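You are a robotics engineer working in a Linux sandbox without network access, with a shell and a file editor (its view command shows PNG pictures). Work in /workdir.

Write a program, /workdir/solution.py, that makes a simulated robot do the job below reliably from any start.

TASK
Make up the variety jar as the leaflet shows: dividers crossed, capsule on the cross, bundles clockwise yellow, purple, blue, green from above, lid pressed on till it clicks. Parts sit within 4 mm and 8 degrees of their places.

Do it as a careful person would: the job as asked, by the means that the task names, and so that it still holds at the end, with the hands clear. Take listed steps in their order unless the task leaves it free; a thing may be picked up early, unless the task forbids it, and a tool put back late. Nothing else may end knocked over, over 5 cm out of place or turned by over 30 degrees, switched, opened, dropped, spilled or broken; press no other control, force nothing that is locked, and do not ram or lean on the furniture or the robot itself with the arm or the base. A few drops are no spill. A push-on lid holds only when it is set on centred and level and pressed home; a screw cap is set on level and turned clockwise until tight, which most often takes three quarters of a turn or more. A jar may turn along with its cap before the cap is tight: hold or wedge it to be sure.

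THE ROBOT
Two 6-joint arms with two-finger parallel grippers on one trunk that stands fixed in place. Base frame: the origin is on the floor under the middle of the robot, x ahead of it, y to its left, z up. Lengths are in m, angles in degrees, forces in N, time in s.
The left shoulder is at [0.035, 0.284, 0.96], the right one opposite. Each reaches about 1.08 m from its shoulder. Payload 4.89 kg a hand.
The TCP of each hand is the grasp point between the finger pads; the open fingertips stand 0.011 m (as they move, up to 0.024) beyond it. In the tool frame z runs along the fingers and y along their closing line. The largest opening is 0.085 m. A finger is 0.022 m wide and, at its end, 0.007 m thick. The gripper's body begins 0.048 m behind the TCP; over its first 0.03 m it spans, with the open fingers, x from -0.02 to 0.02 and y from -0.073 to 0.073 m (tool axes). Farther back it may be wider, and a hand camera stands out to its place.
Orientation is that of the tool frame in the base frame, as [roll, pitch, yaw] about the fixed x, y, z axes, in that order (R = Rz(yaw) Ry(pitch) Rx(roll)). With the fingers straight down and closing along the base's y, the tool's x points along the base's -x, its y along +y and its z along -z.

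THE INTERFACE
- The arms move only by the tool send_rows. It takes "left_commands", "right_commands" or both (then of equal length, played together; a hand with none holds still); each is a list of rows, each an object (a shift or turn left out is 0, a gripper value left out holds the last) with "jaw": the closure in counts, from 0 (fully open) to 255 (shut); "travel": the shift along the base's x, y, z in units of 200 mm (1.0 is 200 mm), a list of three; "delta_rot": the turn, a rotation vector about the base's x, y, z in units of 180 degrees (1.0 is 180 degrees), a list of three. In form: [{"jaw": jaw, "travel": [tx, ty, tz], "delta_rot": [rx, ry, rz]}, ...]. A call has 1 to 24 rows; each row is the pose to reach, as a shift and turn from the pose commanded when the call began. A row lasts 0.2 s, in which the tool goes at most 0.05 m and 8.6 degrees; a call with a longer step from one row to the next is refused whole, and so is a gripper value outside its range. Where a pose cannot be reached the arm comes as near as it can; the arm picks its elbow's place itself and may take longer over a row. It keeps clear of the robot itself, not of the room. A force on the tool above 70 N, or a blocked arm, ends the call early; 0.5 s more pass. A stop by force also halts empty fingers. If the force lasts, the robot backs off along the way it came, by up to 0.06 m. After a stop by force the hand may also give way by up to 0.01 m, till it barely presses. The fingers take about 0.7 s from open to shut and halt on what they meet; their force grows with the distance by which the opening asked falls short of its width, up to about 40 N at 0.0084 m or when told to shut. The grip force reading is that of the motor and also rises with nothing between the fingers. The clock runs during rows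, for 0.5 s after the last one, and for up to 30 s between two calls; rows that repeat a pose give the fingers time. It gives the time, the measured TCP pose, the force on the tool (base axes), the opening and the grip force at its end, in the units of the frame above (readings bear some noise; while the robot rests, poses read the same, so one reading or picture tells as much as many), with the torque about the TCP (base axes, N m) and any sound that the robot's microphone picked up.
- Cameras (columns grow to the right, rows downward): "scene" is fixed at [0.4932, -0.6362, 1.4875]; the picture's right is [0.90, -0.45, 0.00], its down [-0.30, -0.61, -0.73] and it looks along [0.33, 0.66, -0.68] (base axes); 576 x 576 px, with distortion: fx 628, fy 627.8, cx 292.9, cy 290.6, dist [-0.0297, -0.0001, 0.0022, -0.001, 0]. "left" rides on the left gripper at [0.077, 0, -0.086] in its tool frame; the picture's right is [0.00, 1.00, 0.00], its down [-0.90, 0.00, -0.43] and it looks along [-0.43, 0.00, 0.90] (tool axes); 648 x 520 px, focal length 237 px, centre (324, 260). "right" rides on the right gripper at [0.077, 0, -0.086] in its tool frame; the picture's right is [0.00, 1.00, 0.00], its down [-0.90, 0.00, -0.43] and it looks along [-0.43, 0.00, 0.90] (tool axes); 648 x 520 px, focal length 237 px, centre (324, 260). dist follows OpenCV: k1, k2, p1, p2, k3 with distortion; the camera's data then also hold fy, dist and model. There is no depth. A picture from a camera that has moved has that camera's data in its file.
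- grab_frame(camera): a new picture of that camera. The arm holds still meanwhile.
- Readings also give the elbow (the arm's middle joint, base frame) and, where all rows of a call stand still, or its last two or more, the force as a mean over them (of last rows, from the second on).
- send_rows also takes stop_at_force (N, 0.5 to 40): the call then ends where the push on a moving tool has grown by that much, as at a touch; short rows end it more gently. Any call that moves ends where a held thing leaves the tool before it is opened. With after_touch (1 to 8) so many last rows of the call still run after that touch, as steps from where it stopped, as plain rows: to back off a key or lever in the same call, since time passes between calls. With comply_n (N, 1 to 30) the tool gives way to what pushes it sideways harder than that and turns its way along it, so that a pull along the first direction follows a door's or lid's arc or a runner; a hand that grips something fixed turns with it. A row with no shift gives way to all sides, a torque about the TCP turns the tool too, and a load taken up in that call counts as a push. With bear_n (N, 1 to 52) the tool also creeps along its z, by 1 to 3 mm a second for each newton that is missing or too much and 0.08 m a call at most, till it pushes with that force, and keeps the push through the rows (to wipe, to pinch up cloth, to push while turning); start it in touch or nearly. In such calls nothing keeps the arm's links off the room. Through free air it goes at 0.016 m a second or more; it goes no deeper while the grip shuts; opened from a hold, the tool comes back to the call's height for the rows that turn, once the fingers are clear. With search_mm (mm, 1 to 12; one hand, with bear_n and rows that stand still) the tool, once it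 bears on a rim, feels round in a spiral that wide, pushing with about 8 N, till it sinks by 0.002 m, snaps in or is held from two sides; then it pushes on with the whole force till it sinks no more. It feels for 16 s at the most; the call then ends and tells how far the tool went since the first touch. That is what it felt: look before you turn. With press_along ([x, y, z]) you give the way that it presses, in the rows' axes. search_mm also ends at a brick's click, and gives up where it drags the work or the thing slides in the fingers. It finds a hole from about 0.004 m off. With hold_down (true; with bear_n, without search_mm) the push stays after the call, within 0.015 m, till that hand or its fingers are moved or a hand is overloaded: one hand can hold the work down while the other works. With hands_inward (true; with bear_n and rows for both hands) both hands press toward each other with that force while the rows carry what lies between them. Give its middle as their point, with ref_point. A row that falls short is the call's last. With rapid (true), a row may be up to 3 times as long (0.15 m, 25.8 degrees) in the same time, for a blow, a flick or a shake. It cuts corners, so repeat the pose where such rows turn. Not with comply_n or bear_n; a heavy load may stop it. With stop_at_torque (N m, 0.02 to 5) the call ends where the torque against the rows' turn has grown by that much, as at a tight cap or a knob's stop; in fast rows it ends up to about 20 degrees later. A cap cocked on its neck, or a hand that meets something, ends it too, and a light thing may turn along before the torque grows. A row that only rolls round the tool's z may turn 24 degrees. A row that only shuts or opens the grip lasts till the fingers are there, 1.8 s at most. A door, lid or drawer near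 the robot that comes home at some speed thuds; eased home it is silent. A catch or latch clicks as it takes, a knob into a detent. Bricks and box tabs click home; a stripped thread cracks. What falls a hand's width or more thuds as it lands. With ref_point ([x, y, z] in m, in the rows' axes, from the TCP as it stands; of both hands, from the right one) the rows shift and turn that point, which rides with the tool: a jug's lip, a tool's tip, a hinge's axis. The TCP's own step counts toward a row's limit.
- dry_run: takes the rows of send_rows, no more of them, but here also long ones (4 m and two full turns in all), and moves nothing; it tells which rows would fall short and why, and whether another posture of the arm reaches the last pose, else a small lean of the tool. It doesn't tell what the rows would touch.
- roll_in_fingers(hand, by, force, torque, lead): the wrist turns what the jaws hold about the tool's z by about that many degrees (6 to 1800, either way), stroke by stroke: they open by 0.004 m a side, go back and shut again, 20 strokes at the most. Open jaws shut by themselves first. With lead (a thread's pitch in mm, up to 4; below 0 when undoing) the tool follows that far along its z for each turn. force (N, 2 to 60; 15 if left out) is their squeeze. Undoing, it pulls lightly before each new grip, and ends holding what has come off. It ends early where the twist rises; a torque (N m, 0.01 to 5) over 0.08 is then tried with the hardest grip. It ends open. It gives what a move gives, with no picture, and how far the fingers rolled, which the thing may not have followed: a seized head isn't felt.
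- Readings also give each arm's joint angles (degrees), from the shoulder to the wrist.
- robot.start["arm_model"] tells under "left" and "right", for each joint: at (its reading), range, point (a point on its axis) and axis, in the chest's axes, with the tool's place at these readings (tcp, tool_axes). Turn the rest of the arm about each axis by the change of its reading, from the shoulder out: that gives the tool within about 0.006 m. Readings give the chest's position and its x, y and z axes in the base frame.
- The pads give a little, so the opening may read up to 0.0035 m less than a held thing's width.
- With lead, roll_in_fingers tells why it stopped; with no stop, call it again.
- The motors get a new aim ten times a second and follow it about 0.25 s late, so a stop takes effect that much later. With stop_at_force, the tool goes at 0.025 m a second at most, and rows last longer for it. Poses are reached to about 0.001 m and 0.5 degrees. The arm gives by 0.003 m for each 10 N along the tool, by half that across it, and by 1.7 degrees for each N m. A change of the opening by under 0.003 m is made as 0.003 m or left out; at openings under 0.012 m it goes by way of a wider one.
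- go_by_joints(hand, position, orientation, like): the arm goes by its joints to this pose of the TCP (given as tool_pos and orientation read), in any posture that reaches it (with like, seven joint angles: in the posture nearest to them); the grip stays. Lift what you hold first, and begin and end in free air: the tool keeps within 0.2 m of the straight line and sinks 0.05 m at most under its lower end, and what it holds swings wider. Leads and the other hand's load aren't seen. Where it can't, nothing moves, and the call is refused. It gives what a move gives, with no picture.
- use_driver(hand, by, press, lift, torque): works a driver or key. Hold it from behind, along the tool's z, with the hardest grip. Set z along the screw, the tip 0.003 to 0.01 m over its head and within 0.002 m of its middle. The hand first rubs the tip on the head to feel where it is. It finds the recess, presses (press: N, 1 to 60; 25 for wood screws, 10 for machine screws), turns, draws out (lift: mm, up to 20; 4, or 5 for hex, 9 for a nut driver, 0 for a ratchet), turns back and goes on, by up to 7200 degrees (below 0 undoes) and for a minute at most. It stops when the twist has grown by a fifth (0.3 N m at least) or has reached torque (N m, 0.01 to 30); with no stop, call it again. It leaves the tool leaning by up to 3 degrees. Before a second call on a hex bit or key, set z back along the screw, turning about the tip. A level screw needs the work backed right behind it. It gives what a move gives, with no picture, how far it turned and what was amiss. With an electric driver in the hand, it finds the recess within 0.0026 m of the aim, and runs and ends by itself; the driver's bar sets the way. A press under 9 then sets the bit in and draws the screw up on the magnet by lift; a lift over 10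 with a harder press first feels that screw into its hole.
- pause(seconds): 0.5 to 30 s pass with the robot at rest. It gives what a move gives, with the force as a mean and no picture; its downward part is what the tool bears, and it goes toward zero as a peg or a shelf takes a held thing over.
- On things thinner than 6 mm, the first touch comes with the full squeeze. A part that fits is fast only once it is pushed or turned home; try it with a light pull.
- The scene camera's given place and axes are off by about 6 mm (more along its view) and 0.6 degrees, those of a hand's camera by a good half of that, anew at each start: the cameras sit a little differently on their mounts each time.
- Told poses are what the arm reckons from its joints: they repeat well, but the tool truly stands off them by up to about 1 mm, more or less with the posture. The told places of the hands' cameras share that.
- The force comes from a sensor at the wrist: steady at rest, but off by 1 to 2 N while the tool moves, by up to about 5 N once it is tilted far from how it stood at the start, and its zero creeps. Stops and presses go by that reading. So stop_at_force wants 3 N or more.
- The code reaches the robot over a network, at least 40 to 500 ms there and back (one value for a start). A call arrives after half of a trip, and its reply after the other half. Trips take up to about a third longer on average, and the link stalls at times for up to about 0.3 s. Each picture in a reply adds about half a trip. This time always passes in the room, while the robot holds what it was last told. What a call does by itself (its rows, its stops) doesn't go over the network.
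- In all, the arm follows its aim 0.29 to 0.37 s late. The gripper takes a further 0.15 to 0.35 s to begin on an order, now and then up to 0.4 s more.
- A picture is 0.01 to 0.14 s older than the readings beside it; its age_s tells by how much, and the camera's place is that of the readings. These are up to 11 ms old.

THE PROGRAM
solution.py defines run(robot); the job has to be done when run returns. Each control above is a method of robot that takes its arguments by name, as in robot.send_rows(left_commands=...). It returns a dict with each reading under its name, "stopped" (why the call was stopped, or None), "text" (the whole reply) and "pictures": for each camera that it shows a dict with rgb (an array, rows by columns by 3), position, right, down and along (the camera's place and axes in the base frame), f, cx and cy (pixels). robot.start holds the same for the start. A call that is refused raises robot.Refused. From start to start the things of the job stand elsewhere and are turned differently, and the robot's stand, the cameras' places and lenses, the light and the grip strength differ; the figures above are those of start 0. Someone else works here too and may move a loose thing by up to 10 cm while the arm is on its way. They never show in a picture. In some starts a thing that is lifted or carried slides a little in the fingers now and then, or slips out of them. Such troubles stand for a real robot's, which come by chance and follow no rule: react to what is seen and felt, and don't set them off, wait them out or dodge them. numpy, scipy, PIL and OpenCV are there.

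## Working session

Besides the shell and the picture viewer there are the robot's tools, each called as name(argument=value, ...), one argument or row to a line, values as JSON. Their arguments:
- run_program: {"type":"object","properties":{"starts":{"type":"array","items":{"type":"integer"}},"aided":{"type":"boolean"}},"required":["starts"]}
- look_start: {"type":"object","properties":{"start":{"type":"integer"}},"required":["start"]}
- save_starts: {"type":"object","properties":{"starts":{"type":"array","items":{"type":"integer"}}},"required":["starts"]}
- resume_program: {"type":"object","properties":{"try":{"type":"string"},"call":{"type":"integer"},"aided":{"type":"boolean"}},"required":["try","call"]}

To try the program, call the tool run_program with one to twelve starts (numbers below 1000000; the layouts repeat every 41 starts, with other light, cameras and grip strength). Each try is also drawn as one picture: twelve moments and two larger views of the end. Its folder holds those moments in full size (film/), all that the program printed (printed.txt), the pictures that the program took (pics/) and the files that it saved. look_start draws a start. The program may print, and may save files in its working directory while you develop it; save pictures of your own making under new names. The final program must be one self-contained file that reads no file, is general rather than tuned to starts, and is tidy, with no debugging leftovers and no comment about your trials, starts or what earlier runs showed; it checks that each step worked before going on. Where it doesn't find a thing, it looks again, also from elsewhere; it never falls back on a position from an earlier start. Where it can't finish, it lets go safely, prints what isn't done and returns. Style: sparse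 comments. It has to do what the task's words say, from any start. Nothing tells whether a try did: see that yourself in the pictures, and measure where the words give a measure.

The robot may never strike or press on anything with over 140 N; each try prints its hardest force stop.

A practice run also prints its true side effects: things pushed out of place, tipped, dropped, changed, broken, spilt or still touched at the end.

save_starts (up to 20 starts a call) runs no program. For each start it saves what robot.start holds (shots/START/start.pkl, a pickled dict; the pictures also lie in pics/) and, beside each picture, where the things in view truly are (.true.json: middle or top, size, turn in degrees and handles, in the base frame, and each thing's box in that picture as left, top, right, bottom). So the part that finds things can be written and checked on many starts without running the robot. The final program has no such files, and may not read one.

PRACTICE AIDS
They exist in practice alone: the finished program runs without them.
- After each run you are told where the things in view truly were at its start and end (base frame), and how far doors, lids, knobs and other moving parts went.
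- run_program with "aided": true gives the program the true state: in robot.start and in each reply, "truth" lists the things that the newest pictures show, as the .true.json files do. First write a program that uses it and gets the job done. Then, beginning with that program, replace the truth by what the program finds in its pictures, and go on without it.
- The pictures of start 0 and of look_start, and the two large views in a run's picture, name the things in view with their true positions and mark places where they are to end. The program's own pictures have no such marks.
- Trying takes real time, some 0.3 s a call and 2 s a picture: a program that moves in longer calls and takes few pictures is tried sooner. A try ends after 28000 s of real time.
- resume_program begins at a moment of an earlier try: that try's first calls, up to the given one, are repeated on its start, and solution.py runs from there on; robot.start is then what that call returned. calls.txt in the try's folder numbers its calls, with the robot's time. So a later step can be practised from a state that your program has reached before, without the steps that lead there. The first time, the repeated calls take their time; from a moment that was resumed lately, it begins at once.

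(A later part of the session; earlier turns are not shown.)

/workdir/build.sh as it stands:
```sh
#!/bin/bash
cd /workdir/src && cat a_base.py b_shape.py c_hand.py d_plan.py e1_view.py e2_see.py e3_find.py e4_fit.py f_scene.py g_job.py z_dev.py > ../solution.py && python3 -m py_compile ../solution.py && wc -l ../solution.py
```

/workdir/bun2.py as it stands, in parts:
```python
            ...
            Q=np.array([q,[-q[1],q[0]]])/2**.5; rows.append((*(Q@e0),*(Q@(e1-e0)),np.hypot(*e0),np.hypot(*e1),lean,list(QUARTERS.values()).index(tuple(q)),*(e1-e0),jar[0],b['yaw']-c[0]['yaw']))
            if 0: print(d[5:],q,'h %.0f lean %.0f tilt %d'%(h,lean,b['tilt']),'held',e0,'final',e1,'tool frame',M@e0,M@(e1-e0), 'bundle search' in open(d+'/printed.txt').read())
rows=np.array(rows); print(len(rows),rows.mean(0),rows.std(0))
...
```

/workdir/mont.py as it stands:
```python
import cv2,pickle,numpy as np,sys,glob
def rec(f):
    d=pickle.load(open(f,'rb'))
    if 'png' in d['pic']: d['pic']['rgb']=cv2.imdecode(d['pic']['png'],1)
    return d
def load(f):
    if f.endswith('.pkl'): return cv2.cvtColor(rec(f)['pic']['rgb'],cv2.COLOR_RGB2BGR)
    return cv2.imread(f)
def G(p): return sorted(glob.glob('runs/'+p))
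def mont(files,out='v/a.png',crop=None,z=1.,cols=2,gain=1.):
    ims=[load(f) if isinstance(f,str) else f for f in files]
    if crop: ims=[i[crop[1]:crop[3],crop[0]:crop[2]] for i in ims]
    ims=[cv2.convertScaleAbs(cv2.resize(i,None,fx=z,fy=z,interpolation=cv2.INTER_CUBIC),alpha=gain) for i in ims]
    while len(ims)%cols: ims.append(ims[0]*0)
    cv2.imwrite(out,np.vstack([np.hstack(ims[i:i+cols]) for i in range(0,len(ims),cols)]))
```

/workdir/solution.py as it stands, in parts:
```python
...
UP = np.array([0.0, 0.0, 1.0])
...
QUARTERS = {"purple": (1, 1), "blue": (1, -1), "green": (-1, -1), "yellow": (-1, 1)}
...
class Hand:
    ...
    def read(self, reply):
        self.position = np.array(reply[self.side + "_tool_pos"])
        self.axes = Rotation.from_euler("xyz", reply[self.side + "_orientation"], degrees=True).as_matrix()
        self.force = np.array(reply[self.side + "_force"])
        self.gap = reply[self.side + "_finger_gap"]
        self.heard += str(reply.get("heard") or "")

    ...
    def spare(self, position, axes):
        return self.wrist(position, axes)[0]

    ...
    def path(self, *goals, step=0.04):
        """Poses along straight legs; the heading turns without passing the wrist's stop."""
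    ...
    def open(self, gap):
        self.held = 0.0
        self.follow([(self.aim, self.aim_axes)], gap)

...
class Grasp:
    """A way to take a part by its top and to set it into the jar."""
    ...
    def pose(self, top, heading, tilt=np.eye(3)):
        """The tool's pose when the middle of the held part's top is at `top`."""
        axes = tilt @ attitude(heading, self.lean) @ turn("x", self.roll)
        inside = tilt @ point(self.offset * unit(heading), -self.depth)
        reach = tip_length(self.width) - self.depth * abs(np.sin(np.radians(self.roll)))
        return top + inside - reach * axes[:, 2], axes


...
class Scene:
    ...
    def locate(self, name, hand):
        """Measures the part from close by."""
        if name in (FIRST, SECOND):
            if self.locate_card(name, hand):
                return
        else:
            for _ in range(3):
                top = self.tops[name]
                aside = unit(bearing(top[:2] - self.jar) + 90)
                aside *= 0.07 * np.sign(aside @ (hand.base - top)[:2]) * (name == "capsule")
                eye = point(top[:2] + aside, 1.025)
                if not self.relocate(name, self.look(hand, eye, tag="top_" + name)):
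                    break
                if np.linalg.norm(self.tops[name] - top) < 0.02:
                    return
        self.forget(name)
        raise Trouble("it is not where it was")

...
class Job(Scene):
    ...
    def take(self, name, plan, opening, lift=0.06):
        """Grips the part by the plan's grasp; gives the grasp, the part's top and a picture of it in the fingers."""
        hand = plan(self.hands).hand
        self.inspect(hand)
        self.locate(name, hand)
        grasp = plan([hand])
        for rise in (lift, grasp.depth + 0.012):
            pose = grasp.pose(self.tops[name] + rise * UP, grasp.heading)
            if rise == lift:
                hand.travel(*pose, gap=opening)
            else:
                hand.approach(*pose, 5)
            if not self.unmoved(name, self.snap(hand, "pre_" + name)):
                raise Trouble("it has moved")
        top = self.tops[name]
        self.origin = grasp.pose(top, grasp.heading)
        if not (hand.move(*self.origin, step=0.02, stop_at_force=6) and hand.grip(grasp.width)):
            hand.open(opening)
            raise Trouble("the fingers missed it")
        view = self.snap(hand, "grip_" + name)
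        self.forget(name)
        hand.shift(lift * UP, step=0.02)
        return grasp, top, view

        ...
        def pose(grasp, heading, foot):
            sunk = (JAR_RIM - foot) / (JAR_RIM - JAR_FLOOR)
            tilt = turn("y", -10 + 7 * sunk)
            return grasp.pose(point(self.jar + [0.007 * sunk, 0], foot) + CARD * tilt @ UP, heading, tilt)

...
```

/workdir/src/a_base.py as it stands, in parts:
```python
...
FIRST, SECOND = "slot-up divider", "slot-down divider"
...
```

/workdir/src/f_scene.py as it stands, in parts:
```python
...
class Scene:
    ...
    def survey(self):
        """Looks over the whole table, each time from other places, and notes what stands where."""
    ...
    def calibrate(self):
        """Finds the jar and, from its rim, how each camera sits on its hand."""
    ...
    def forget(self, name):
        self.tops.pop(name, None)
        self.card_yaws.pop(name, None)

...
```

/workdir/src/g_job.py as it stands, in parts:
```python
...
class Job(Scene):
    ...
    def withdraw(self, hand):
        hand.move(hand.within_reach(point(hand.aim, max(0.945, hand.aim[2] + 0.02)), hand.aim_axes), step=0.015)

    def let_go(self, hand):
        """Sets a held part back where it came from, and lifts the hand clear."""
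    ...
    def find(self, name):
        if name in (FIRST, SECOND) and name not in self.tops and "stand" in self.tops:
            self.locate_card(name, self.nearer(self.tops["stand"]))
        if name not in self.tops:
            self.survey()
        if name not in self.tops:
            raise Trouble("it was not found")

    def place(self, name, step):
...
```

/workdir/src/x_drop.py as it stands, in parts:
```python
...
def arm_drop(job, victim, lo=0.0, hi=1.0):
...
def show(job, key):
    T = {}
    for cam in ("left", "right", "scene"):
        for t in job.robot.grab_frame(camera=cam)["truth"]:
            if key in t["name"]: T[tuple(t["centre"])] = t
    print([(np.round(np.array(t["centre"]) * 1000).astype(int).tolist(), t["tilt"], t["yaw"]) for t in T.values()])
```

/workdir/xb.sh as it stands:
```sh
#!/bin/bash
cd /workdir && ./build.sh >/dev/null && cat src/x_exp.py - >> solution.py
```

run_program(
  starts=[130,131,132,133,134,135,136,137,138,139,140,141],
  aided=true,
)

```text
start 130: the program ran to its end; ended at 125 s after 61 calls; force stops 0; side effects: none; picture: runs/073_start130/film.png
truly, at the start (base frame, m): slotted divider middle [0.644, 0.191, 0.798], turned -81.0 degrees; slotted divider middle [0.703, 0.201, 0.798], turned -81.0 degrees; drying capsule middle [0.822, 0.018, 0.752], turned 58.0 degrees; small bundle middle [0.758, -0.349, 0.799], turned -137.0 degrees; small bundle middle [0.73, -0.225, 0.799], turned -125.0 degrees; small bundle middle [0.682, -0.301, 0.799], turned -113.0 degrees; small bundle middle [0.806, -0.273, 0.799], turned -101.0 degrees; knobbed copper lid middle [0.936, 0.346, 0.757], turned 93.0 degrees; divider stand middle [0.674, 0.196, 0.755], turned -81.0 degrees;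 bundle tray middle [0.744, -0.287, 0.748], turned -122.0 degrees; variety jar middle [0.775, -0.07, 0.817], turned -90.0 degrees
truly, at the end (base frame, m): slotted divider middle [0.674, 0.188, 0.809], turned -80.0 degrees; slotted divider middle [0.701, 0.2, 0.798], turned -81.0 degrees; drying capsule middle [0.822, 0.018, 0.752], turned 58.0 degrees; small bundle middle [0.758, -0.349, 0.799], turned -137.0 degrees; small bundle middle [0.73, -0.225, 0.799], turned -125.0 degrees; small bundle middle [0.682, -0.301, 0.799], turned -113.0 degrees; small bundle middle [0.806, -0.273, 0.799], turned -101.0 degrees; knobbed copper lid middle [0.936, 0.346, 0.757], turned 93.0 degrees; variety jar middle [0.775, -0.07, 0.817], turned -90.0 degrees; divider stand middle [0.671, 0.196, 0.755], turned -81.0 degrees; leaflet middle [1.058, 0.008, 0.873], turned -86.0 degrees
DROP 0.08; it slipped out of the fingers
[([674, 188, 809], 37, -80.0), ([701, 200, 798], 176, -81.0)]

start 131: the program ran to its end; ended at 125 s after 61 calls; force stops 0; side effects: none; picture: runs/073_start131/film.png
truly, at the start (base frame, m): slotted divider middle [0.774, 0.302, 0.798], turned -88.0 degrees; slotted divider middle [0.834, 0.305, 0.798], turned -88.0 degrees; drying capsule middle [0.702, -0.038, 0.752], turned -155.0 degrees; small bundle middle [0.75, -0.27, 0.799], turned -98.0 degrees; small bundle middle [0.651, -0.191, 0.799], turned -86.0 degrees; small bundle middle [0.661, -0.28, 0.799], turned -74.0 degrees; small bundle middle [0.74, -0.18, 0.799], turned -62.0 degrees; knobbed copper lid middle [0.668, 0.331, 0.757], turned 90.0 degrees; variety jar middle [0.775, 0.08, 0.817], turned -90.0 degrees; divider stand middle [0.804, 0.304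, 0.755], turned -88.0 degrees; bundle tray middle [0.701, -0.23, 0.748], turned -83.0 degrees
truly, at the end (base frame, m): slotted divider middle [0.764, 0.218, 0.761], turned -6.0 degrees; slotted divider middle [0.832, 0.306, 0.798], turned -87.0 degrees; drying capsule middle [0.702, -0.038, 0.752], turned -155.0 degrees; small bundle middle [0.75, -0.27, 0.799], turned -98.0 degrees; small bundle middle [0.651, -0.191, 0.799], turned -86.0 degrees; small bundle middle [0.661, -0.28, 0.799], turned -74.0 degrees; small bundle middle [0.74, -0.18, 0.799], turned -62.0 degrees; knobbed copper lid middle [0.668, 0.331, 0.757], turned 90.0 degrees; variety jar middle [0.775, 0.08, 0.817], turned -90.0 degrees
DROP 0.35; it slipped out of the fingers
[([764, 218, 761], 66, -6.0), ([832, 306, 798], 176, -87.0)]

start 132: the program ran to its end; ended at 131 s after 61 calls; force stops 0; side effects: none; picture: runs/073_start132/film.png
truly, at the start (base frame, m): slotted divider middle [0.905, 0.154, 0.798], turned -79.0 degrees; slotted divider middle [0.964, 0.165, 0.798], turned -79.0 degrees; drying capsule middle [0.819, 0.252, 0.752], turned 138.0 degrees; small bundle middle [0.95, -0.41, 0.799], turned -97.0 degrees; small bundle middle [0.849, -0.334, 0.799], turned -85.0 degrees; small bundle middle [0.861, -0.423, 0.799], turned -73.0 degrees; small bundle middle [0.938, -0.321, 0.799], turned -61.0 degrees; knobbed copper lid middle [0.967, 0.442, 0.757], turned -169.0 degrees; variety jar middle [0.875, -0.02, 0.817], turned -90.0 degrees; divider stand middle [0.934, 0.159, 0.755], turned -79.0 degrees
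truly, at the end (base frame, m): slotted divider middle [0.822, 0.132, 0.741], turned -80.0 degrees; slotted divider middle [0.959, 0.164, 0.798], turned -79.0 degrees; drying capsule middle [0.819, 0.252, 0.752], turned 138.0 degrees; small bundle middle [0.95, -0.41, 0.799], turned -97.0 degrees; small bundle middle [0.849, -0.334, 0.799], turned -85.0 degrees; small bundle middle [0.861, -0.423, 0.799], turned -73.0 degrees; small bundle middle [0.938, -0.321, 0.799], turned -61.0 degrees; knobbed copper lid middle [0.967, 0.442, 0.757], turned -169.0 degrees; variety jar middle [0.875, -0.02, 0.817], turned -90.0 degrees; divider stand middle [0.932, 0.159, 0.755], turned -79.0 degrees
DROP 0.22; it slipped out of the fingers
[([822, 132, 741], 90, -80.0), ([959, 164, 798], 180, -79.0)]

start 133: the program ran to its end; ended at 144 s after 63 calls; force stops 0; side effects: none; picture: runs/073_start133/film.png
truly, at the start (base frame, m): slotted divider middle [0.839, 0.229, 0.798], turned -88.0 degrees; slotted divider middle [0.899, 0.231, 0.798], turned -88.0 degrees; drying capsule middle [0.669, 0.161, 0.752], turned -50.0 degrees; small bundle middle [0.804, -0.206, 0.799], turned -84.0 degrees; small bundle middle [0.687, -0.155, 0.799], turned -72.0 degrees; small bundle middle [0.72, -0.239, 0.799], turned -60.0 degrees; small bundle middle [0.771, -0.123, 0.799], turned -48.0 degrees; knobbed copper lid middle [0.695, 0.426, 0.757], turned -132.0 degrees; bundle tray middle [0.746, -0.181, 0.748], turned -69.0 degrees; variety jar middle [0.775, 0.08, 0.817], turned -90.0 degrees; divider stand middle [0.869, 0.23, 0.755], turned -88.0 degrees
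truly, at the end (base frame, m): slotted divider middle [0.808, 0.184, 0.782], turned -25.0 degrees; slotted divider middle [0.891, 0.231, 0.798], turned -88.0 degrees; drying capsule middle [0.669, 0.161, 0.752], turned -50.0 degrees; small bundle middle [0.804, -0.206, 0.799], turned -84.0 degrees; small bundle middle [0.687, -0.155, 0.799], turned -72.0 degrees; small bundle middle [0.72, -0.239, 0.799], turned -60.0 degrees; small bundle middle [0.771, -0.123, 0.799], turned -48.0 degrees; knobbed copper lid middle [0.695, 0.426, 0.757], turned -132.0 degrees; variety jar middle [0.775, 0.08, 0.817], turned -90.0 degrees; bundle tray middle [0.746, -0.181, 0.748], turned -69.0 degrees; divider stand middle [0.865, 0.23, 0.755], turned -88.0 degrees; leaflet middle [1.041, 0.164, 0.873], turned -91.0 degrees
DROP 0.47; it slipped out of the fingers
[([808, 184, 782], 40, -25.0), ([891, 231, 798], 177, -88.0)]

start 134: the program ran to its end; ended at 139 s after 63 calls; force stops 0; side effects: none; picture: runs/073_start134/film.png
truly, at the start (base frame, m): slotted divider middle [0.812, 0.202, 0.798], turned -78.0 degrees; slotted divider middle [0.87, 0.214, 0.798], turned -78.0 degrees; drying capsule middle [0.88, -0.022, 0.752], turned 135.0 degrees; small bundle middle [0.773, -0.306, 0.799], turned -101.0 degrees; small bundle middle [0.677, -0.222, 0.799], turned -89.0 degrees; small bundle middle [0.683, -0.312, 0.799], turned -77.0 degrees; small bundle middle [0.767, -0.216, 0.799], turned -65.0 degrees; knobbed copper lid middle [0.761, 0.369, 0.757], turned 121.0 degrees; bundle tray middle [0.725, -0.264, 0.748], turned -86.0 degrees; divider stand middle [0.841, 0.208, 0.755], turned -78.0 degrees; variety jar middle [0.775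, -0.02, 0.817], turned -90.0 degrees
truly, at the end (base frame, m): slotted divider middle [0.737, 0.133, 0.741], turned -63.0 degrees; slotted divider middle [0.864, 0.213, 0.798], turned -78.0 degrees; drying capsule middle [0.88, -0.022, 0.752], turned 135.0 degrees; small bundle middle [0.773, -0.306, 0.799], turned -101.0 degrees; small bundle middle [0.677, -0.222, 0.799], turned -89.0 degrees; small bundle middle [0.683, -0.312, 0.799], turned -77.0 degrees; small bundle middle [0.767, -0.216, 0.799], turned -65.0 degrees; knobbed copper lid middle [0.761, 0.369, 0.757], turned 121.0 degrees; variety jar middle [0.775, -0.02, 0.817], turned -90.0 degrees; divider stand middle [0.838, 0.207, 0.755], turned -78.0 degrees; leaflet middle [1.072, 0.036, 0.873], turned -76.0 degrees
DROP 0.19; it slipped out of the fingers
[([737, 133, 741], 90, -63.0), ([864, 213, 798], 177, -78.0)]

start 135: the program ran to its end; ended at 127 s after 63 calls; force stops 0; side effects: none; picture: runs/073_start135/film.png
truly, at the start (base frame, m): slotted divider middle [0.8, 0.306, 0.798], turned -109.0 degrees; slotted divider middle [0.857, 0.287, 0.798], turned -109.0 degrees; drying capsule middle [0.625, -0.041, 0.752], turned 65.0 degrees; small bundle middle [0.931, -0.342, 0.799], turned -102.0 degrees; small bundle middle [0.837, -0.257, 0.799], turned -90.0 degrees; small bundle middle [0.841, -0.347, 0.799], turned -78.0 degrees; small bundle middle [0.927, -0.252, 0.799], turned -66.0 degrees; knobbed copper lid middle [0.871, 0.468, 0.757], turned 141.0 degrees; divider stand middle [0.829, 0.297, 0.755], turned -109.0 degrees; variety jar middle [0.775, 0.03, 0.817], turned -90.0 degrees; bundle tray middle [0.884, -0.3, 0.748], turned -87.0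 degrees
truly, at the end (base frame, m): slotted divider middle [0.733, 0.27, 0.759], turned -106.0 degrees; slotted divider middle [0.851, 0.289, 0.798], turned -109.0 degrees; drying capsule middle [0.625, -0.041, 0.752], turned 65.0 degrees; small bundle middle [0.931, -0.342, 0.799], turned -102.0 degrees; small bundle middle [0.837, -0.257, 0.799], turned -90.0 degrees; small bundle middle [0.841, -0.347, 0.799], turned -78.0 degrees; small bundle middle [0.927, -0.252, 0.799], turned -66.0 degrees; knobbed copper lid middle [0.871, 0.468, 0.757], turned 141.0 degrees; variety jar middle [0.775, 0.03, 0.817], turned -90.0 degrees; leaflet middle [1.05, 0.105, 0.873], turned -97.0 degrees
DROP 0.30; it slipped out of the fingers
[([733, 270, 759], 111, -106.0), ([851, 289, 798], 177, -109.0)]

start 136: the program ran to its end; ended at 129 s after 62 calls; force stops 0; side effects: none; picture: runs/073_start136/film.png
truly, at the start (base frame, m): slotted divider middle [0.652, 0.091, 0.798], turned -83.0 degrees; slotted divider middle [0.711, 0.098, 0.798], turned -83.0 degrees; drying capsule middle [0.904, -0.182, 0.752], turned -94.0 degrees; small bundle middle [0.83, -0.452, 0.799], turned -99.0 degrees; small bundle middle [0.732, -0.372, 0.799], turned -87.0 degrees; small bundle middle [0.741, -0.461, 0.799], turned -75.0 degrees; small bundle middle [0.821, -0.363, 0.799], turned -63.0 degrees; knobbed copper lid middle [0.944, 0.347, 0.757], turned -96.0 degrees; divider stand middle [0.681, 0.094, 0.755], turned -83.0 degrees; bundle tray middle [0.781, -0.412, 0.748], turned -84.0 degrees; variety jar middle [0.775, -0.07, 0.817], turned -90.0 degrees
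truly, at the end (base frame, m): slotted divider middle [0.759, -0.06, 0.889], turned 120.0 degrees; slotted divider middle [0.704, 0.097, 0.798], turned -83.0 degrees; drying capsule middle [0.904, -0.182, 0.752], turned -94.0 degrees; small bundle middle [0.83, -0.452, 0.799], turned -99.0 degrees; small bundle middle [0.732, -0.372, 0.799], turned -87.0 degrees; small bundle middle [0.741, -0.461, 0.799], turned -75.0 degrees; small bundle middle [0.821, -0.363, 0.799], turned -63.0 degrees; knobbed copper lid middle [0.944, 0.347, 0.757], turned -96.0 degrees; variety jar middle [0.775, -0.07, 0.817], turned -90.0 degrees; divider stand middle [0.679, 0.094, 0.755], turned -83.0 degrees
DROP 0.78; it slipped out of the fingers
[([759, -60, 889], 90, 120.0), ([704, 97, 798], 177, -83.0)]

start 137: the program ran to its end; ended at 130 s after 63 calls; force stops 0; side effects: none; picture: runs/073_start137/film.png
truly, at the start (base frame, m): slotted divider middle [0.825, 0.218, 0.798], turned -114.0 degrees; slotted divider middle [0.88, 0.194, 0.798], turned -114.0 degrees; drying capsule middle [0.735, 0.057, 0.752], turned 149.0 degrees; small bundle middle [0.796, -0.379, 0.799], turned -119.0 degrees; small bundle middle [0.731, -0.27, 0.799], turned -107.0 degrees; small bundle middle [0.709, -0.357, 0.799], turned -95.0 degrees; small bundle middle [0.818, -0.292, 0.799], turned -83.0 degrees; knobbed copper lid middle [0.804, 0.395, 0.757], turned -125.0 degrees
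truly, at the end (base frame, m): slotted divider middle [0.808, -0.021, 0.889], turned -43.0 degrees; slotted divider middle [0.874, 0.197, 0.798], turned -114.0 degrees; drying capsule middle [0.735, 0.057, 0.752], turned 149.0 degrees; small bundle middle [0.796, -0.379, 0.799], turned -119.0 degrees; small bundle middle [0.731, -0.27, 0.799], turned -107.0 degrees; small bundle middle [0.709, -0.357, 0.799], turned -95.0 degrees; small bundle middle [0.818, -0.292, 0.799], turned -83.0 degrees; knobbed copper lid middle [0.804, 0.395, 0.757], turned -125.0 degrees; variety jar middle [0.825, -0.021, 0.817], turned -90.0 degrees; divider stand middle [0.85, 0.207, 0.755], turned -114.0 degrees
DROP 0.95; it slipped out of the fingers
[([808, -21, 889], 90, -43.0), ([874, 197, 798], 178, -114.0)]

start 138: the program ran to its end; ended at 153 s after 64 calls; force stops 0; side effects: none; picture: runs/073_start138/film.png
truly, at the start (base frame, m): slotted divider middle [0.861, 0.347, 0.798], turned -107.0 degrees; slotted divider middle [0.918, 0.33, 0.798], turned -107.0 degrees; drying capsule middle [0.79, 0.291, 0.752], turned -118.0 degrees; small bundle middle [0.859, -0.254, 0.799], turned -108.0 degrees; small bundle middle [0.773, -0.159, 0.799], turned -96.0 degrees; small bundle middle [0.769, -0.249, 0.799], turned -84.0 degrees; small bundle middle [0.863, -0.164, 0.799], turned -72.0 degrees; knobbed copper lid middle [0.827, 0.658, 0.757], turned 15.0 degrees
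truly, at the end (base frame, m): slotted divider middle [0.758, 0.338, 0.753], turned -153.0 degrees; slotted divider middle [0.912, 0.332, 0.798], turned -107.0 degrees; drying capsule middle [0.79, 0.29, 0.752], turned -118.0 degrees; small bundle middle [0.859, -0.254, 0.799], turned -108.0 degrees; small bundle middle [0.773, -0.159, 0.799], turned -96.0 degrees; small bundle middle [0.769, -0.249, 0.799], turned -84.0 degrees; small bundle middle [0.863, -0.164, 0.799], turned -72.0 degrees; knobbed copper lid middle [0.827, 0.658, 0.757], turned 15.0 degrees; variety jar middle [0.775, 0.13, 0.817], turned -90.0 degrees; bundle tray middle [0.816, -0.207, 0.748], turned -93.0 degrees; leaflet middle [1.087, 0.068, 0.873], turned -88.0 degrees
DROP 0.62; it slipped out of the fingers
[([758, 338, 753], 104, -153.0), ([912, 332, 798], 178, -107.0)]

start 139: the program ran to its end; ended at 150 s after 64 calls; force stops 0; side effects: none; picture: runs/073_start139/film.png
truly, at the start (base frame, m): slotted divider middle [0.719, 0.214, 0.798], turned -68.0 degrees; slotted divider middle [0.775, 0.236, 0.798], turned -68.0 degrees; drying capsule middle [0.711, 0.066, 0.752], turned 142.0 degrees; small bundle middle [0.829, -0.332, 0.799], turned -102.0 degrees; small bundle middle [0.735, -0.247, 0.799], turned -90.0 degrees; small bundle middle [0.739, -0.337, 0.799], turned -78.0 degrees; small bundle middle [0.825, -0.243, 0.799], turned -66.0 degrees; knobbed copper lid middle [0.775, 0.549, 0.757], turned -171.0 degrees; divider stand middle [0.747, 0.225, 0.755], turned -68.0 degrees; bundle tray middle [0.782, -0.29, 0.748], turned -87.0 degrees; variety jar middle [0.825, 0.08, 0.817], turned -90.0 degrees
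truly, at the end (base frame, m): slotted divider middle [0.8, 0.089, 0.889], turned 113.0 degrees; slotted divider middle [0.768, 0.233, 0.798], turned -68.0 degrees; drying capsule middle [0.711, 0.066, 0.752], turned 142.0 degrees; small bundle middle [0.829, -0.332, 0.799], turned -102.0 degrees; small bundle middle [0.735, -0.247, 0.799], turned -90.0 degrees; small bundle middle [0.739, -0.337, 0.799], turned -78.0 degrees; small bundle middle [0.825, -0.243, 0.799], turned -66.0 degrees; knobbed copper lid middle [0.775, 0.549, 0.757], turned -171.0 degrees; variety jar middle [0.825, 0.08, 0.817], turned -90.0 degrees; divider stand middle [0.744, 0.223, 0.755], turned -68.0 degrees; leaflet middle [1.05, 0.098, 0.873], turned -87.0 degrees
DROP 0.85; it slipped out of the fingers
[([800, 89, 889], 90, 113.0), ([768, 233, 798], 177, -68.0)]

start 140: the program ran to its end; ended at 147 s after 63 calls; force stops 0; side effects: none; picture: runs/073_start140/film.png
truly, at the start (base frame, m): slotted divider middle [0.778, 0.075, 0.798], turned -92.0 degrees; slotted divider middle [0.837, 0.073, 0.798], turned -92.0 degrees; drying capsule middle [0.787, 0.348, 0.752], turned -66.0 degrees; small bundle middle [0.842, -0.439, 0.799], turned -102.0 degrees; small bundle middle [0.748, -0.354, 0.799], turned -90.0 degrees; small bundle middle [0.752, -0.444, 0.799], turned -78.0 degrees; small bundle middle [0.838, -0.349, 0.799], turned -66.0 degrees; knobbed copper lid middle [0.674, 0.243, 0.757], turned 177.0 degrees; divider stand middle [0.807, 0.074, 0.755], turned -92.0 degrees; variety jar middle [0.775, -0.07, 0.817], turned -90.0 degrees
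truly, at the end (base frame, m): slotted divider middle [0.714, 0.056, 0.757], turned -92.0 degrees; slotted divider middle [0.831, 0.074, 0.798], turned -92.0 degrees; drying capsule middle [0.787, 0.348, 0.752], turned -66.0 degrees; small bundle middle [0.842, -0.439, 0.799], turned -102.0 degrees; small bundle middle [0.748, -0.354, 0.799], turned -90.0 degrees; small bundle middle [0.752, -0.444, 0.799], turned -78.0 degrees; small bundle middle [0.838, -0.349, 0.799], turned -66.0 degrees; knobbed copper lid middle [0.674, 0.243, 0.757], turned 177.0 degrees; variety jar middle [0.775, -0.07, 0.817], turned -90.0 degrees; divider stand middle [0.805, 0.074, 0.755], turned -92.0 degrees; leaflet middle [1.044, -0.005, 0.873], turned -79.0 degrees
DROP 0.24; it slipped out of the fingers
[([714, 56, 757], 109, -92.0), ([831, 74, 798], 178, -92.0)]

start 141: the program ran to its end; ended at 154 s after 61 calls; force stops 0; side effects: none; picture: runs/073_start141/film.png
truly, at the start (base frame, m): slotted divider middle [0.832, 0.222, 0.798], turned -52.0 degrees; slotted divider middle [0.879, 0.258, 0.798], turned -52.0 degrees; drying capsule middle [0.689, 0.141, 0.752], turned 50.0 degrees; small bundle middle [0.869, -0.319, 0.799], turned -105.0 degrees; small bundle middle [0.778, -0.23, 0.799], turned -93.0 degrees; small bundle middle [0.779, -0.32, 0.799], turned -81.0 degrees; small bundle middle [0.868, -0.229, 0.799], turned -69.0 degrees; knobbed copper lid middle [0.903, 0.538, 0.757], turned -112.0 degrees; variety jar middle [0.825, 0.08, 0.817], turned -90.0 degrees; bundle tray middle [0.824, -0.275, 0.748], turned -90.0 degrees; divider stand middle [0.855, 0.24, 0.755], turned -52.0 degrees
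truly, at the end (base frame, m): slotted divider middle [0.796, 0.19, 0.771], turned 23.0 degrees; slotted divider middle [0.873, 0.254, 0.798], turned -52.0 degrees; drying capsule middle [0.689, 0.141, 0.752], turned 50.0 degrees; small bundle middle [0.869, -0.319, 0.799], turned -105.0 degrees; small bundle middle [0.778, -0.23, 0.799], turned -93.0 degrees; small bundle middle [0.779, -0.32, 0.799], turned -81.0 degrees; small bundle middle [0.868, -0.229, 0.799], turned -69.0 degrees; knobbed copper lid middle [0.903, 0.538, 0.757], turned -112.0 degrees; variety jar middle [0.825, 0.08, 0.817], turned -90.0 degrees; divider stand middle [0.853, 0.238, 0.755], turned -52.0 degrees
DROP 0.53; it slipped out of the fingers
[([796, 190, 771], 90, 23.0), ([873, 254, 798], 177, -52.0)]
```

```bash
cd /workdir && ./build.sh && cat > /tmp/t.py <<'EOF'
import sys; sys.path.insert(0,'/workdir')
from solution import *
import pickle, types
st=pickle.load(open('/workdir/shots/0/start.pkl','rb'))
h=Hand(types.SimpleNamespace(start=st),'left')
def reach(y,top,leans,depth,width,rise,offs=(0,)):
    for x in np.arange(1.2,0.6,-0.005):
        for lean in leans:
          for off in offs:
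            g=Grasp(h,0,lean,off,depth,width)
            for hd in range(-90,91,15):
                p,r=g.pose(np.array([x,y,top]),hd)
                if min(h.spare(p,r),h.spare(p+rise*UP,r))>0.006: return round(x,3)
for name,a in dict(lid=(0.774,[25],0.018,0.025,0.06),lid45=(0.774,[45],0.018,0.025,0.06),caps=(0.764,[55],0.008,0.018,0.06),bundle=(0.854,[35],0.018,0.0375,0.06),card=(0.849,[35],0.015,0.002,0.045)).items():
    print(name,[(y,reach(y,*a)) for y in (0.0,0.1,0.2,0.3,0.45,0.6,0.68)])
EOF
python3 /tmp/t.py | sed 's/np.float64//g'; grep -h -o "[a-z -]*: it \(has moved\|is not where it was\)" runs/0{33,37,57,60,69,70}_*/printed.txt | sed 's/^ *//' | sort | uniq -c; ls -d runs/0{33,37,57,60,69,70}_* | wc -l
cat > /tmp/u.py <<'EOF'
import sys; sys.path.insert(0,'/workdir')
from dev import *
for d in sorted(glob.glob('runs/0[3567][0379]_*')):
    if not os.path.exists(d+'/printed.txt'): continue
    s=open(d+'/printed.txt').read()
    if 'has moved' in s or 'not where' in s:
        key='capsule' if ('capsule: it has' in s or 'capsule: it is not' in s) else 'copper' if 'lid: it' in s else 'small' if any(c+': it' in s for c in QUARTERS) else 'stand'
        seen=[]
        for f in G(d[5:]+'/*.pkl'):
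            for t in pickle.load(open(f,'rb'))['truth'] or []:
                if key in t['name'] and t['centre'][2]<0.8 and (not seen or min(np.linalg.norm(np.subtract(t['centre'][:2],o)) for o in seen)>0.01): seen.append(t['centre'][:2])
        print(d[5:],key,seen)
EOF
python3 /tmp/u.py
```

```text
1353 ../solution.py
lid [(0.0, (0.99)), (0.1, (1.03)), (0.2, (1.055)), (0.3, (1.07)), (0.45, (1.08)), (0.6, (1.065)), (0.68, (1.045))]
lid45 [(0.0, (1.045)), (0.1, (1.085)), (0.2, (1.11)), (0.3, (1.125)), (0.45, (1.135)), (0.6, (1.115)), (0.68, (1.1))]
caps [(0.0, (1.06)), (0.1, (1.095)), (0.2, (1.12)), (0.3, (1.135)), (0.45, (1.145)), (0.6, (1.125)), (0.68, (1.11))]
bundle [(0.0, (1.02)), (0.1, (1.055)), (0.2, (1.085)), (0.3, (1.1)), (0.45, (1.105)), (0.6, (1.09)), (0.68, (1.075))]
card [(0.0, (1.02)), (0.1, (1.06)), (0.2, (1.085)), (0.3, (1.1)), (0.45, (1.11)), (0.6, (1.095)), (0.68, (1.075))]
      4 capsule: it has moved
      2 capsule: it is not where it was
      4 lid: it has moved
60
033_start44 capsule [[0.922, -0.037], [0.948, 0.039]]
037_start47 capsule [[0.856, 0.176], [0.894, 0.117]]
037_start50 copper [[0.967, 0.442], [0.887, 0.421]]
057_start84 capsule [[0.907, 0.021], [0.935, -0.027]]
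060_start87 capsule [[0.724, 0.158], [0.77, 0.128]]
069_start128 copper [[0.705, 0.542], [0.682, 0.509], [0.655, 0.468]]
070_start22 copper [[0.87, 0.465], [0.916, 0.411]]
070_start24 copper [[0.929, 0.481], [0.975, 0.429]]
```

```bash
cd /workdir && ./xb.sh < <(cat src/x_drop.py; cat <<'EOF'
def run(robot):
    job = Job(robot)
    job.calibrate()
    job.place(FIRST, job.first_divider); job.place(SECOND, job.second_divider)
    for name, step, key in (("capsule", job.capsule, "capsule"), ("lid", job.lid, "copper")):
        state = arm_drop(job, name, 0.05, 1.0)
        for _ in range(3):
            try:
                job.find(name); step()
            except Trouble as t:
                print(t, end="; ")
            if state["done"]: break
            job.let_go(job.out[0])
        job.withdraw(job.out[0])
        job.survey()
        show(job, key)
        job.forget("capsule")
EOF
)
```

```text
(no output)
```

run_program(
  starts=[142,143,144,145,146,147,148,149,150,151],
  aided=true,
)

```text
start 142: the program ran to its end; ended at 356 s after 143 calls; force stops 0; side effects: none; picture: runs/074_start142/film.png
truly, at the start (base frame, m): slotted divider middle [0.832, 0.372, 0.798], turned -111.0 degrees; slotted divider middle [0.888, 0.351, 0.798], turned -111.0 degrees; drying capsule middle [0.914, 0.074, 0.752], turned 32.0 degrees; small bundle middle [0.935, -0.319, 0.799], turned -73.0 degrees; small bundle middle [0.811, -0.291, 0.799], turned -61.0 degrees; small bundle middle [0.859, -0.367, 0.799], turned -49.0 degrees; small bundle middle [0.887, -0.243, 0.799], turned -37.0 degrees; knobbed copper lid middle [0.694, 0.284, 0.757], turned 155.0 degrees; variety jar middle [0.825, 0.08, 0.817], turned -90.0 degrees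; divider stand middle [0.86, 0.361, 0.755], turned -111.0 degrees
truly, at the end (base frame, m): slotted divider middle [0.826, 0.079, 0.8], turned -90.0 degrees; slotted divider middle [0.826, 0.079, 0.8], turned 180.0 degrees; drying capsule middle [1.0, -0.138, 0.749], turned -133.0 degrees; small bundle middle [0.935, -0.319, 0.799], turned -73.0 degrees; small bundle middle [0.811, -0.291, 0.799], turned -61.0 degrees; small bundle middle [0.859, -0.367, 0.799], turned -49.0 degrees; small bundle middle [0.887, -0.243, 0.799], turned -37.0 degrees; knobbed copper lid middle [0.711, 0.266, 0.757], turned -108.0 degrees; bundle tray middle [0.873, -0.305, 0.748], turned -58.0 degrees; variety jar middle [0.825, 0.079, 0.817], turned -90.0 degrees
mesh 3; left -20 5 29 0.0075 0.018; DROP 0.78; it slipped out of the fingers; [([1000, -138, 749], 90, -133.0)]
DROP 0.78; it slipped out of the fingers; [([711, 266, 757], 180, -108.0)]

start 143: the program crashed; ended at 454 s after 184 calls; force stops 0; side effects: none; picture: runs/074_start143/film.png
truly, at the start (base frame, m): slotted divider middle [0.692, 0.345, 0.798], turned -69.0 degrees; slotted divider middle [0.747, 0.367, 0.798], turned -69.0 degrees; drying capsule middle [0.783, -0.043, 0.752], turned -61.0 degrees; small bundle middle [0.88, -0.238, 0.799], turned -67.0 degrees; small bundle middle [0.753, -0.223, 0.799], turned -55.0 degrees; small bundle middle [0.809, -0.293, 0.799], turned -43.0 degrees; small bundle middle [0.824, -0.167, 0.799], turned -31.0 degrees; knobbed copper lid middle [0.881, 0.478, 0.757], turned -116.0 degrees; divider stand middle [0.719, 0.356, 0.755], turned -69.0 degrees; variety jar middle [0.775, 0.08, 0.817], turned -90.0 degrees; bundle tray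 middle [0.817, -0.23, 0.748], turned -52.0 degrees
truly, at the end (base frame, m): slotted divider middle [0.731, 0.177, 0.759], turned 23.0 degrees; slotted divider middle [0.741, 0.365, 0.798], turned -69.0 degrees; drying capsule middle [0.783, -0.043, 0.752], turned -61.0 degrees; small bundle middle [0.88, -0.238, 0.799], turned -67.0 degrees; small bundle middle [0.753, -0.223, 0.799], turned -55.0 degrees; small bundle middle [0.809, -0.293, 0.799], turned -43.0 degrees; small bundle middle [0.824, -0.167, 0.799], turned -31.0 degrees; knobbed copper lid middle [0.881, 0.478, 0.757], turned -116.0 degrees; variety jar middle [0.775, 0.079, 0.817], turned -90.0 degrees; leaflet middle [0.998, 0.14, 0.873], turned -87.0 degrees; bundle tray middle [0.817, -0.23, 0.748], turned -52.0 degrees; divider stand middle [0.717, 0.355, 0.755], turned -69.0 degrees
   ! left stopped in row 18 (left hand): the held thing left the tool; the commanded pose is now the measured one [0.729 0.183 1.021] 0.0 t 101.3
   heard thud 101.3
slot-up divider: it slipped out of the fingers
slot-up divider: it was not found
slot-up divider: it was not found
slot-up divider: it was not found
slot-up divider: it was not found
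slot-up divider: it was not found
slot-up divider: it was not found
slot-up divider: it was not found
Traceback (most recent call last):
  File "solution.py", line 1434, in run
    job.place(FIRST, job.first_divider); job.place(SECOND, job.second_divider)
    ~~~~~~~~~^^^^^^^^^^^^^^^^^^^^^^^^^^
  File "solution.py", line 1322, in place
    raise Trouble("too many attempts")
<run_path>.Trouble: too many attempts

start 144: the program ran to its end; ended at 439 s after 169 calls; force stops 0; side effects: none; picture: runs/074_start144/film.png
truly, at the start (base frame, m): slotted divider middle [0.733, 0.323, 0.798], turned -118.0 degrees; slotted divider middle [0.786, 0.295, 0.798], turned -118.0 degrees; drying capsule middle [0.951, 0.11, 0.752], turned 59.0 degrees; small bundle middle [0.88, -0.321, 0.799], turned -96.0 degrees; small bundle middle [0.778, -0.246, 0.799], turned -84.0 degrees; small bundle middle [0.791, -0.335, 0.799], turned -72.0 degrees; small bundle middle [0.867, -0.232, 0.799], turned -60.0 degrees; knobbed copper lid middle [0.899, 0.578, 0.757], turned 137.0 degrees; bundle tray middle [0.829, -0.283, 0.748], turned -81.0 degrees; divider stand middle [0.759, 0.309, 0.755], turned -118.0 degrees; variety jar middle [0.825, 0.08, 0.817], turned -90.0 degrees
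truly, at the end (base frame, m): slotted divider middle [0.827, 0.079, 0.8], turned -90.0 degrees; slotted divider middle [0.827, 0.079, 0.8], turned -179.0 degrees; drying capsule middle [1.015, 0.107, 0.752], turned -158.0 degrees; small bundle middle [0.88, -0.321, 0.799], turned -96.0 degrees; small bundle middle [0.778, -0.246, 0.799], turned -84.0 degrees; small bundle middle [0.791, -0.335, 0.799], turned -72.0 degrees; small bundle middle [0.867, -0.232, 0.799], turned -60.0 degrees; knobbed copper lid middle [0.888, 0.347, 0.757], turned 131.0 degrees; variety jar middle [0.826, 0.079, 0.817], turned -90.0 degrees; bundle tray middle [0.829, -0.283, 0.748], turned -81.0 degrees
mesh 3; it has moved; it is not where it was; right 70 35 0 0 0.0177; DROP 0.47; it slipped out of the fingers; [([1015, 107, 752], 180, -158.0)]
DROP 0.47; it slipped out of the fingers; [([888, 347, 757], 0, 131.0)]

start 145: the program ran to its end; ended at 321 s after 144 calls; force stops 0; side effects: none; picture: runs/074_start145/film.png
truly, at the start (base frame, m): slotted divider middle [0.785, 0.274, 0.798], turned -105.0 degrees; slotted divider middle [0.843, 0.259, 0.798], turned -105.0 degrees; drying capsule middle [0.972, 0.146, 0.752], turned 91.0 degrees; small bundle middle [0.906, -0.418, 0.799], turned -89.0 degrees; small bundle middle [0.795, -0.356, 0.799], turned -77.0 degrees; small bundle middle [0.82, -0.443, 0.799], turned -65.0 degrees; small bundle middle [0.881, -0.331, 0.799], turned -53.0 degrees; knobbed copper lid middle [0.87, 0.465, 0.757], turned 159.0 degrees; bundle tray middle [0.85, -0.387, 0.748], turned -74.0 degrees
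truly, at the end (base frame, m): slotted divider middle [0.827, -0.02, 0.8], turned -90.0 degrees; slotted divider middle [0.826, -0.02, 0.8], turned -180.0 degrees; drying capsule middle [0.919, -0.098, 0.749], turned 179.0 degrees; small bundle middle [0.906, -0.418, 0.799], turned -89.0 degrees; small bundle middle [0.795, -0.356, 0.799], turned -77.0 degrees; small bundle middle [0.82, -0.443, 0.799], turned -65.0 degrees; small bundle middle [0.881, -0.331, 0.799], turned -53.0 degrees; knobbed copper lid middle [0.853, 0.285, 0.787], turned 157.0 degrees; variety jar middle [0.825, -0.02, 0.817], turned -90.0 degrees; bundle tray middle [0.85, -0.387, 0.748], turned -74.0 degrees
mesh 4; DROP 0.42; it slipped out of the fingers; [([919, -98, 749], 90, 179.0)]
DROP 0.42; it slipped out of the fingers; [([853, 285, 787], 0, 157.0)]

start 146: the program ran to its end; ended at 325 s after 146 calls; force stops 0; side effects: none; picture: runs/074_start146/film.png
truly, at the start (base frame, m): slotted divider middle [0.784, 0.393, 0.798], turned -99.0 degrees; slotted divider middle [0.843, 0.384, 0.798], turned -99.0 degrees; drying capsule middle [0.788, -0.005, 0.752], turned -43.0 degrees; small bundle middle [0.907, -0.326, 0.799], turned -115.0 degrees; small bundle middle [0.834, -0.222, 0.799], turned -103.0 degrees; small bundle middle [0.818, -0.31, 0.799], turned -91.0 degrees; small bundle middle [0.923, -0.237, 0.799], turned -79.0 degrees; knobbed copper lid middle [0.663, 0.377, 0.757], turned 14.0 degrees; variety jar middle [0.775, 0.08, 0.817], turned -90.0 degrees; bundle tray middle [0.87, -0.274, 0.748], turned -100.0 degrees
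truly, at the end (base frame, m): slotted divider middle [0.776, 0.08, 0.8], turned -90.0 degrees; slotted divider middle [0.776, 0.08, 0.8], turned 180.0 degrees; drying capsule middle [0.82, -0.033, 0.752], turned 67.0 degrees; small bundle middle [0.907, -0.326, 0.799], turned -115.0 degrees; small bundle middle [0.834, -0.222, 0.799], turned -103.0 degrees; small bundle middle [0.818, -0.31, 0.799], turned -91.0 degrees; small bundle middle [0.923, -0.237, 0.799], turned -79.0 degrees; knobbed copper lid middle [0.715, 0.239, 0.757], turned 11.0 degrees; bundle tray middle [0.87, -0.274, 0.748], turned -100.0 degrees; variety jar middle [0.775, 0.08, 0.817], turned -90.0 degrees
mesh 3; right 95 20 0 -0.0075 0.0182; DROP 0.41; it slipped out of the fingers; [([820, -33, 752], 180, 67.0)]
DROP 0.41; it slipped out of the fingers; [([715, 239, 757], 0, 11.0)]

start 147: the program ran to its end; ended at 344 s after 144 calls; force stops 0; side effects: none; picture: runs/074_start147/film.png
truly, at the start (base frame, m): slotted divider middle [0.712, 0.238, 0.798], turned -103.0 degrees; slotted divider middle [0.771, 0.225, 0.798], turned -103.0 degrees; drying capsule middle [0.722, -0.149, 0.752], turned -57.0 degrees; small bundle middle [0.923, -0.402, 0.799], turned -73.0 degrees; small bundle middle [0.798, -0.375, 0.799], turned -61.0 degrees; small bundle middle [0.847, -0.451, 0.799], turned -49.0 degrees; small bundle middle [0.874, -0.326, 0.799], turned -37.0 degrees; knobbed copper lid middle [0.929, 0.481, 0.757], turned 44.0 degrees; divider stand middle [0.742, 0.231, 0.755], turned -103.0 degrees; variety jar middle [0.775, -0.02, 0.817], turned -90.0 degrees
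truly, at the end (base frame, m): slotted divider middle [0.774, -0.02, 0.8], turned -90.0 degrees; slotted divider middle [0.774, -0.02, 0.8], turned -179.0 degrees; drying capsule middle [0.706, -0.16, 0.749], turned -33.0 degrees; small bundle middle [0.923, -0.402, 0.799], turned -73.0 degrees; small bundle middle [0.798, -0.375, 0.799], turned -61.0 degrees; small bundle middle [0.847, -0.451, 0.799], turned -49.0 degrees; small bundle middle [0.874, -0.326, 0.799], turned -37.0 degrees; knobbed copper lid middle [0.861, 0.261, 0.757], turned 46.0 degrees; variety jar middle [0.775, -0.02, 0.817], turned -90.0 degrees; bundle tray middle [0.861, -0.389, 0.748], turned -58.0 degrees
mesh 4; DROP 0.45; it slipped out of the fingers; [([706, -160, 749], 90, -33.0)]
DROP 0.45; it slipped out of the fingers; [([861, 261, 757], 0, 46.0)]

start 148: the program ran to its end; ended at 334 s after 145 calls; force stops 0; side effects: gj capsule on the floor; picture: runs/074_start148/film.png
truly, at the start (base frame, m): slotted divider middle [0.789, 0.222, 0.798], turned -85.0 degrees; slotted divider middle [0.848, 0.227, 0.798], turned -85.0 degrees; drying capsule middle [0.847, 0.485, 0.752], turned 54.0 degrees; small bundle middle [0.767, -0.198, 0.799], turned -110.0 degrees; small bundle middle [0.685, -0.101, 0.799], turned -98.0 degrees; small bundle middle [0.678, -0.191, 0.799], turned -86.0 degrees; small bundle middle [0.775, -0.109, 0.799], turned -74.0 degrees; knobbed copper lid middle [0.951, 0.451, 0.757], turned 18.0 degrees; bundle tray middle [0.726, -0.15, 0.748], turned -95.0 degrees; variety jar middle [0.775, 0.08, 0.817], turned -90.0 degrees
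truly, at the end (base frame, m): slotted divider middle [0.776, 0.08, 0.8], turned 90.0 degrees; slotted divider middle [0.776, 0.08, 0.8], turned 0.0 degrees; drying capsule middle [0.178, 0.441, 0.009], turned 118.0 degrees; small bundle middle [0.767, -0.198, 0.799], turned -110.0 degrees; small bundle middle [0.685, -0.101, 0.799], turned -98.0 degrees; small bundle middle [0.678, -0.191, 0.799], turned -86.0 degrees; small bundle middle [0.775, -0.109, 0.799], turned -74.0 degrees; knobbed copper lid middle [0.88, 0.339, 0.757], turned 19.0 degrees; bundle tray middle [0.726, -0.15, 0.748], turned -95.0 degrees; variety jar middle [0.775, 0.08, 0.817], turned -90.0 degrees
mesh 5; DROP 0.32; it slipped out of the fingers; [([833, 308, 749], 90, -158.0)]
DROP 0.32; it slipped out of the fingers; [([880, 339, 757], 0, 19.0)]

start 149: the program ran to its end; ended at 357 s after 145 calls; force stops 0; side effects: none; picture: runs/074_start149/film.png
truly, at the start (base frame, m): slotted divider middle [0.715, 0.319, 0.798], turned -88.0 degrees; slotted divider middle [0.775, 0.321, 0.798], turned -88.0 degrees; drying capsule middle [0.724, 0.214, 0.752], turned 64.0 degrees; small bundle middle [0.804, -0.285, 0.799], turned -87.0 degrees; small bundle middle [0.69, -0.228, 0.799], turned -75.0 degrees; small bundle middle [0.718, -0.313, 0.799], turned -63.0 degrees; small bundle middle [0.775, -0.199, 0.799], turned -51.0 degrees; knobbed copper lid middle [0.855, 0.484, 0.757], turned -60.0 degrees; divider stand middle [0.745, 0.32, 0.755], turned -88.0 degrees; bundle tray middle [0.747, -0.256, 0.748], turned -72.0 degrees; variety jar middle [0.775, 0.03, 0.817], turned -90.0 degrees
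truly, at the end (base frame, m): slotted divider middle [0.776, 0.03, 0.8], turned 89.0 degrees; slotted divider middle [0.776, 0.03, 0.8], turned -1.0 degrees; drying capsule middle [0.801, 0.187, 0.749], turned 76.0 degrees; small bundle middle [0.804, -0.285, 0.799], turned -87.0 degrees; small bundle middle [0.69, -0.228, 0.799], turned -75.0 degrees; small bundle middle [0.718, -0.313, 0.799], turned -63.0 degrees; small bundle middle [0.775, -0.199, 0.799], turned -51.0 degrees; knobbed copper lid middle [0.854, 0.484, 0.757], turned -62.0 degrees; bundle tray middle [0.747, -0.256, 0.748], turned -72.0 degrees; variety jar middle [0.775, 0.029, 0.817], turned -90.0 degrees
mesh 5; DROP 0.10; it slipped out of the fingers; [([801, 187, 749], 90, 76.0)]
DROP 0.10; it slipped out of the fingers; [([854, 484, 757], 0, -62.0)]

start 150: the program ran to its end; ended at 314 s after 144 calls; force stops 0; side effects: gj capsule on the floor; picture: runs/074_start150/film.png
truly, at the start (base frame, m): slotted divider middle [0.805, 0.262, 0.798], turned -110.0 degrees; slotted divider middle [0.861, 0.241, 0.798], turned -110.0 degrees; drying capsule middle [0.612, 0.074, 0.752], turned 176.0 degrees; small bundle middle [0.842, -0.3, 0.799], turned -101.0 degrees; small bundle middle [0.746, -0.217, 0.799], turned -89.0 degrees; small bundle middle [0.752, -0.306, 0.799], turned -77.0 degrees; small bundle middle [0.836, -0.211, 0.799], turned -65.0 degrees; knobbed copper lid middle [0.756, 0.41, 0.757], turned 0.0 degrees; bundle tray middle [0.794, -0.258, 0.748], turned -86.0 degrees; variety jar middle [0.775, 0.03, 0.817], turned -90.0 degrees
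truly, at the end (base frame, m): slotted divider middle [0.774, 0.03, 0.8], turned -90.0 degrees; slotted divider middle [0.774, 0.03, 0.8], turned -180.0 degrees; small bundle middle [0.842, -0.3, 0.799], turned -101.0 degrees; small bundle middle [0.746, -0.217, 0.799], turned -89.0 degrees; small bundle middle [0.752, -0.306, 0.799], turned -77.0 degrees; small bundle middle [0.836, -0.211, 0.799], turned -65.0 degrees; knobbed copper lid middle [0.774, 0.183, 0.777], turned -2.0 degrees; bundle tray middle [0.794, -0.258, 0.748], turned -86.0 degrees; variety jar middle [0.775, 0.029, 0.817], turned -90.0 degrees
mesh 4; DROP 0.69; it slipped out of the fingers; [([256, 316, 9], 90, 140.0)]
DROP 0.69; it slipped out of the fingers; [([774, 183, 777], 26, -2.0)]

start 151: the program ran to its end; ended at 309 s after 143 calls; force stops 0; side effects: none; picture: runs/074_start151/film.png
truly, at the start (base frame, m): slotted divider middle [0.833, 0.196, 0.798], turned -82.0 degrees; slotted divider middle [0.892, 0.205, 0.798], turned -82.0 degrees; drying capsule middle [0.643, -0.105, 0.752], turned 178.0 degrees; small bundle middle [0.824, -0.321, 0.799], turned -119.0 degrees; small bundle middle [0.758, -0.212, 0.799], turned -107.0 degrees; small bundle middle [0.737, -0.299, 0.799], turned -95.0 degrees; small bundle middle [0.845, -0.233, 0.799], turned -83.0 degrees; knobbed copper lid middle [0.861, 0.438, 0.757], turned 45.0 degrees; bundle tray middle [0.791, -0.266, 0.748], turned -104.0 degrees; variety jar middle [0.775, -0.02, 0.817], turned -90.0 degrees; divider stand middle [0.862, 0.2, 0.755], turned -82.0 degrees
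truly, at the end (base frame, m): slotted divider middle [0.776, -0.02, 0.8], turned 91.0 degrees; slotted divider middle [0.777, -0.02, 0.8], turned 0.0 degrees; drying capsule middle [0.766, -0.03, 0.762], turned 55.0 degrees; small bundle middle [0.824, -0.321, 0.799], turned -119.0 degrees; small bundle middle [0.758, -0.212, 0.799], turned -107.0 degrees; small bundle middle [0.737, -0.299, 0.799], turned -95.0 degrees; small bundle middle [0.845, -0.233, 0.799], turned -83.0 degrees; knobbed copper lid middle [0.756, 0.131, 0.757], turned -167.0 degrees; bundle tray middle [0.791, -0.266, 0.748], turned -104.0 degrees; variety jar middle [0.775, -0.02, 0.817], turned -90.0 degrees; leaflet middle [1.041, -0.042, 0.873], turned -92.0 degrees
mesh 3; DROP 0.93; it slipped out of the fingers; [([766, -30, 762], 180, 55.0)]
DROP 0.93; it slipped out of the fingers; [([756, 131, 757], 180, -167.0)]
```

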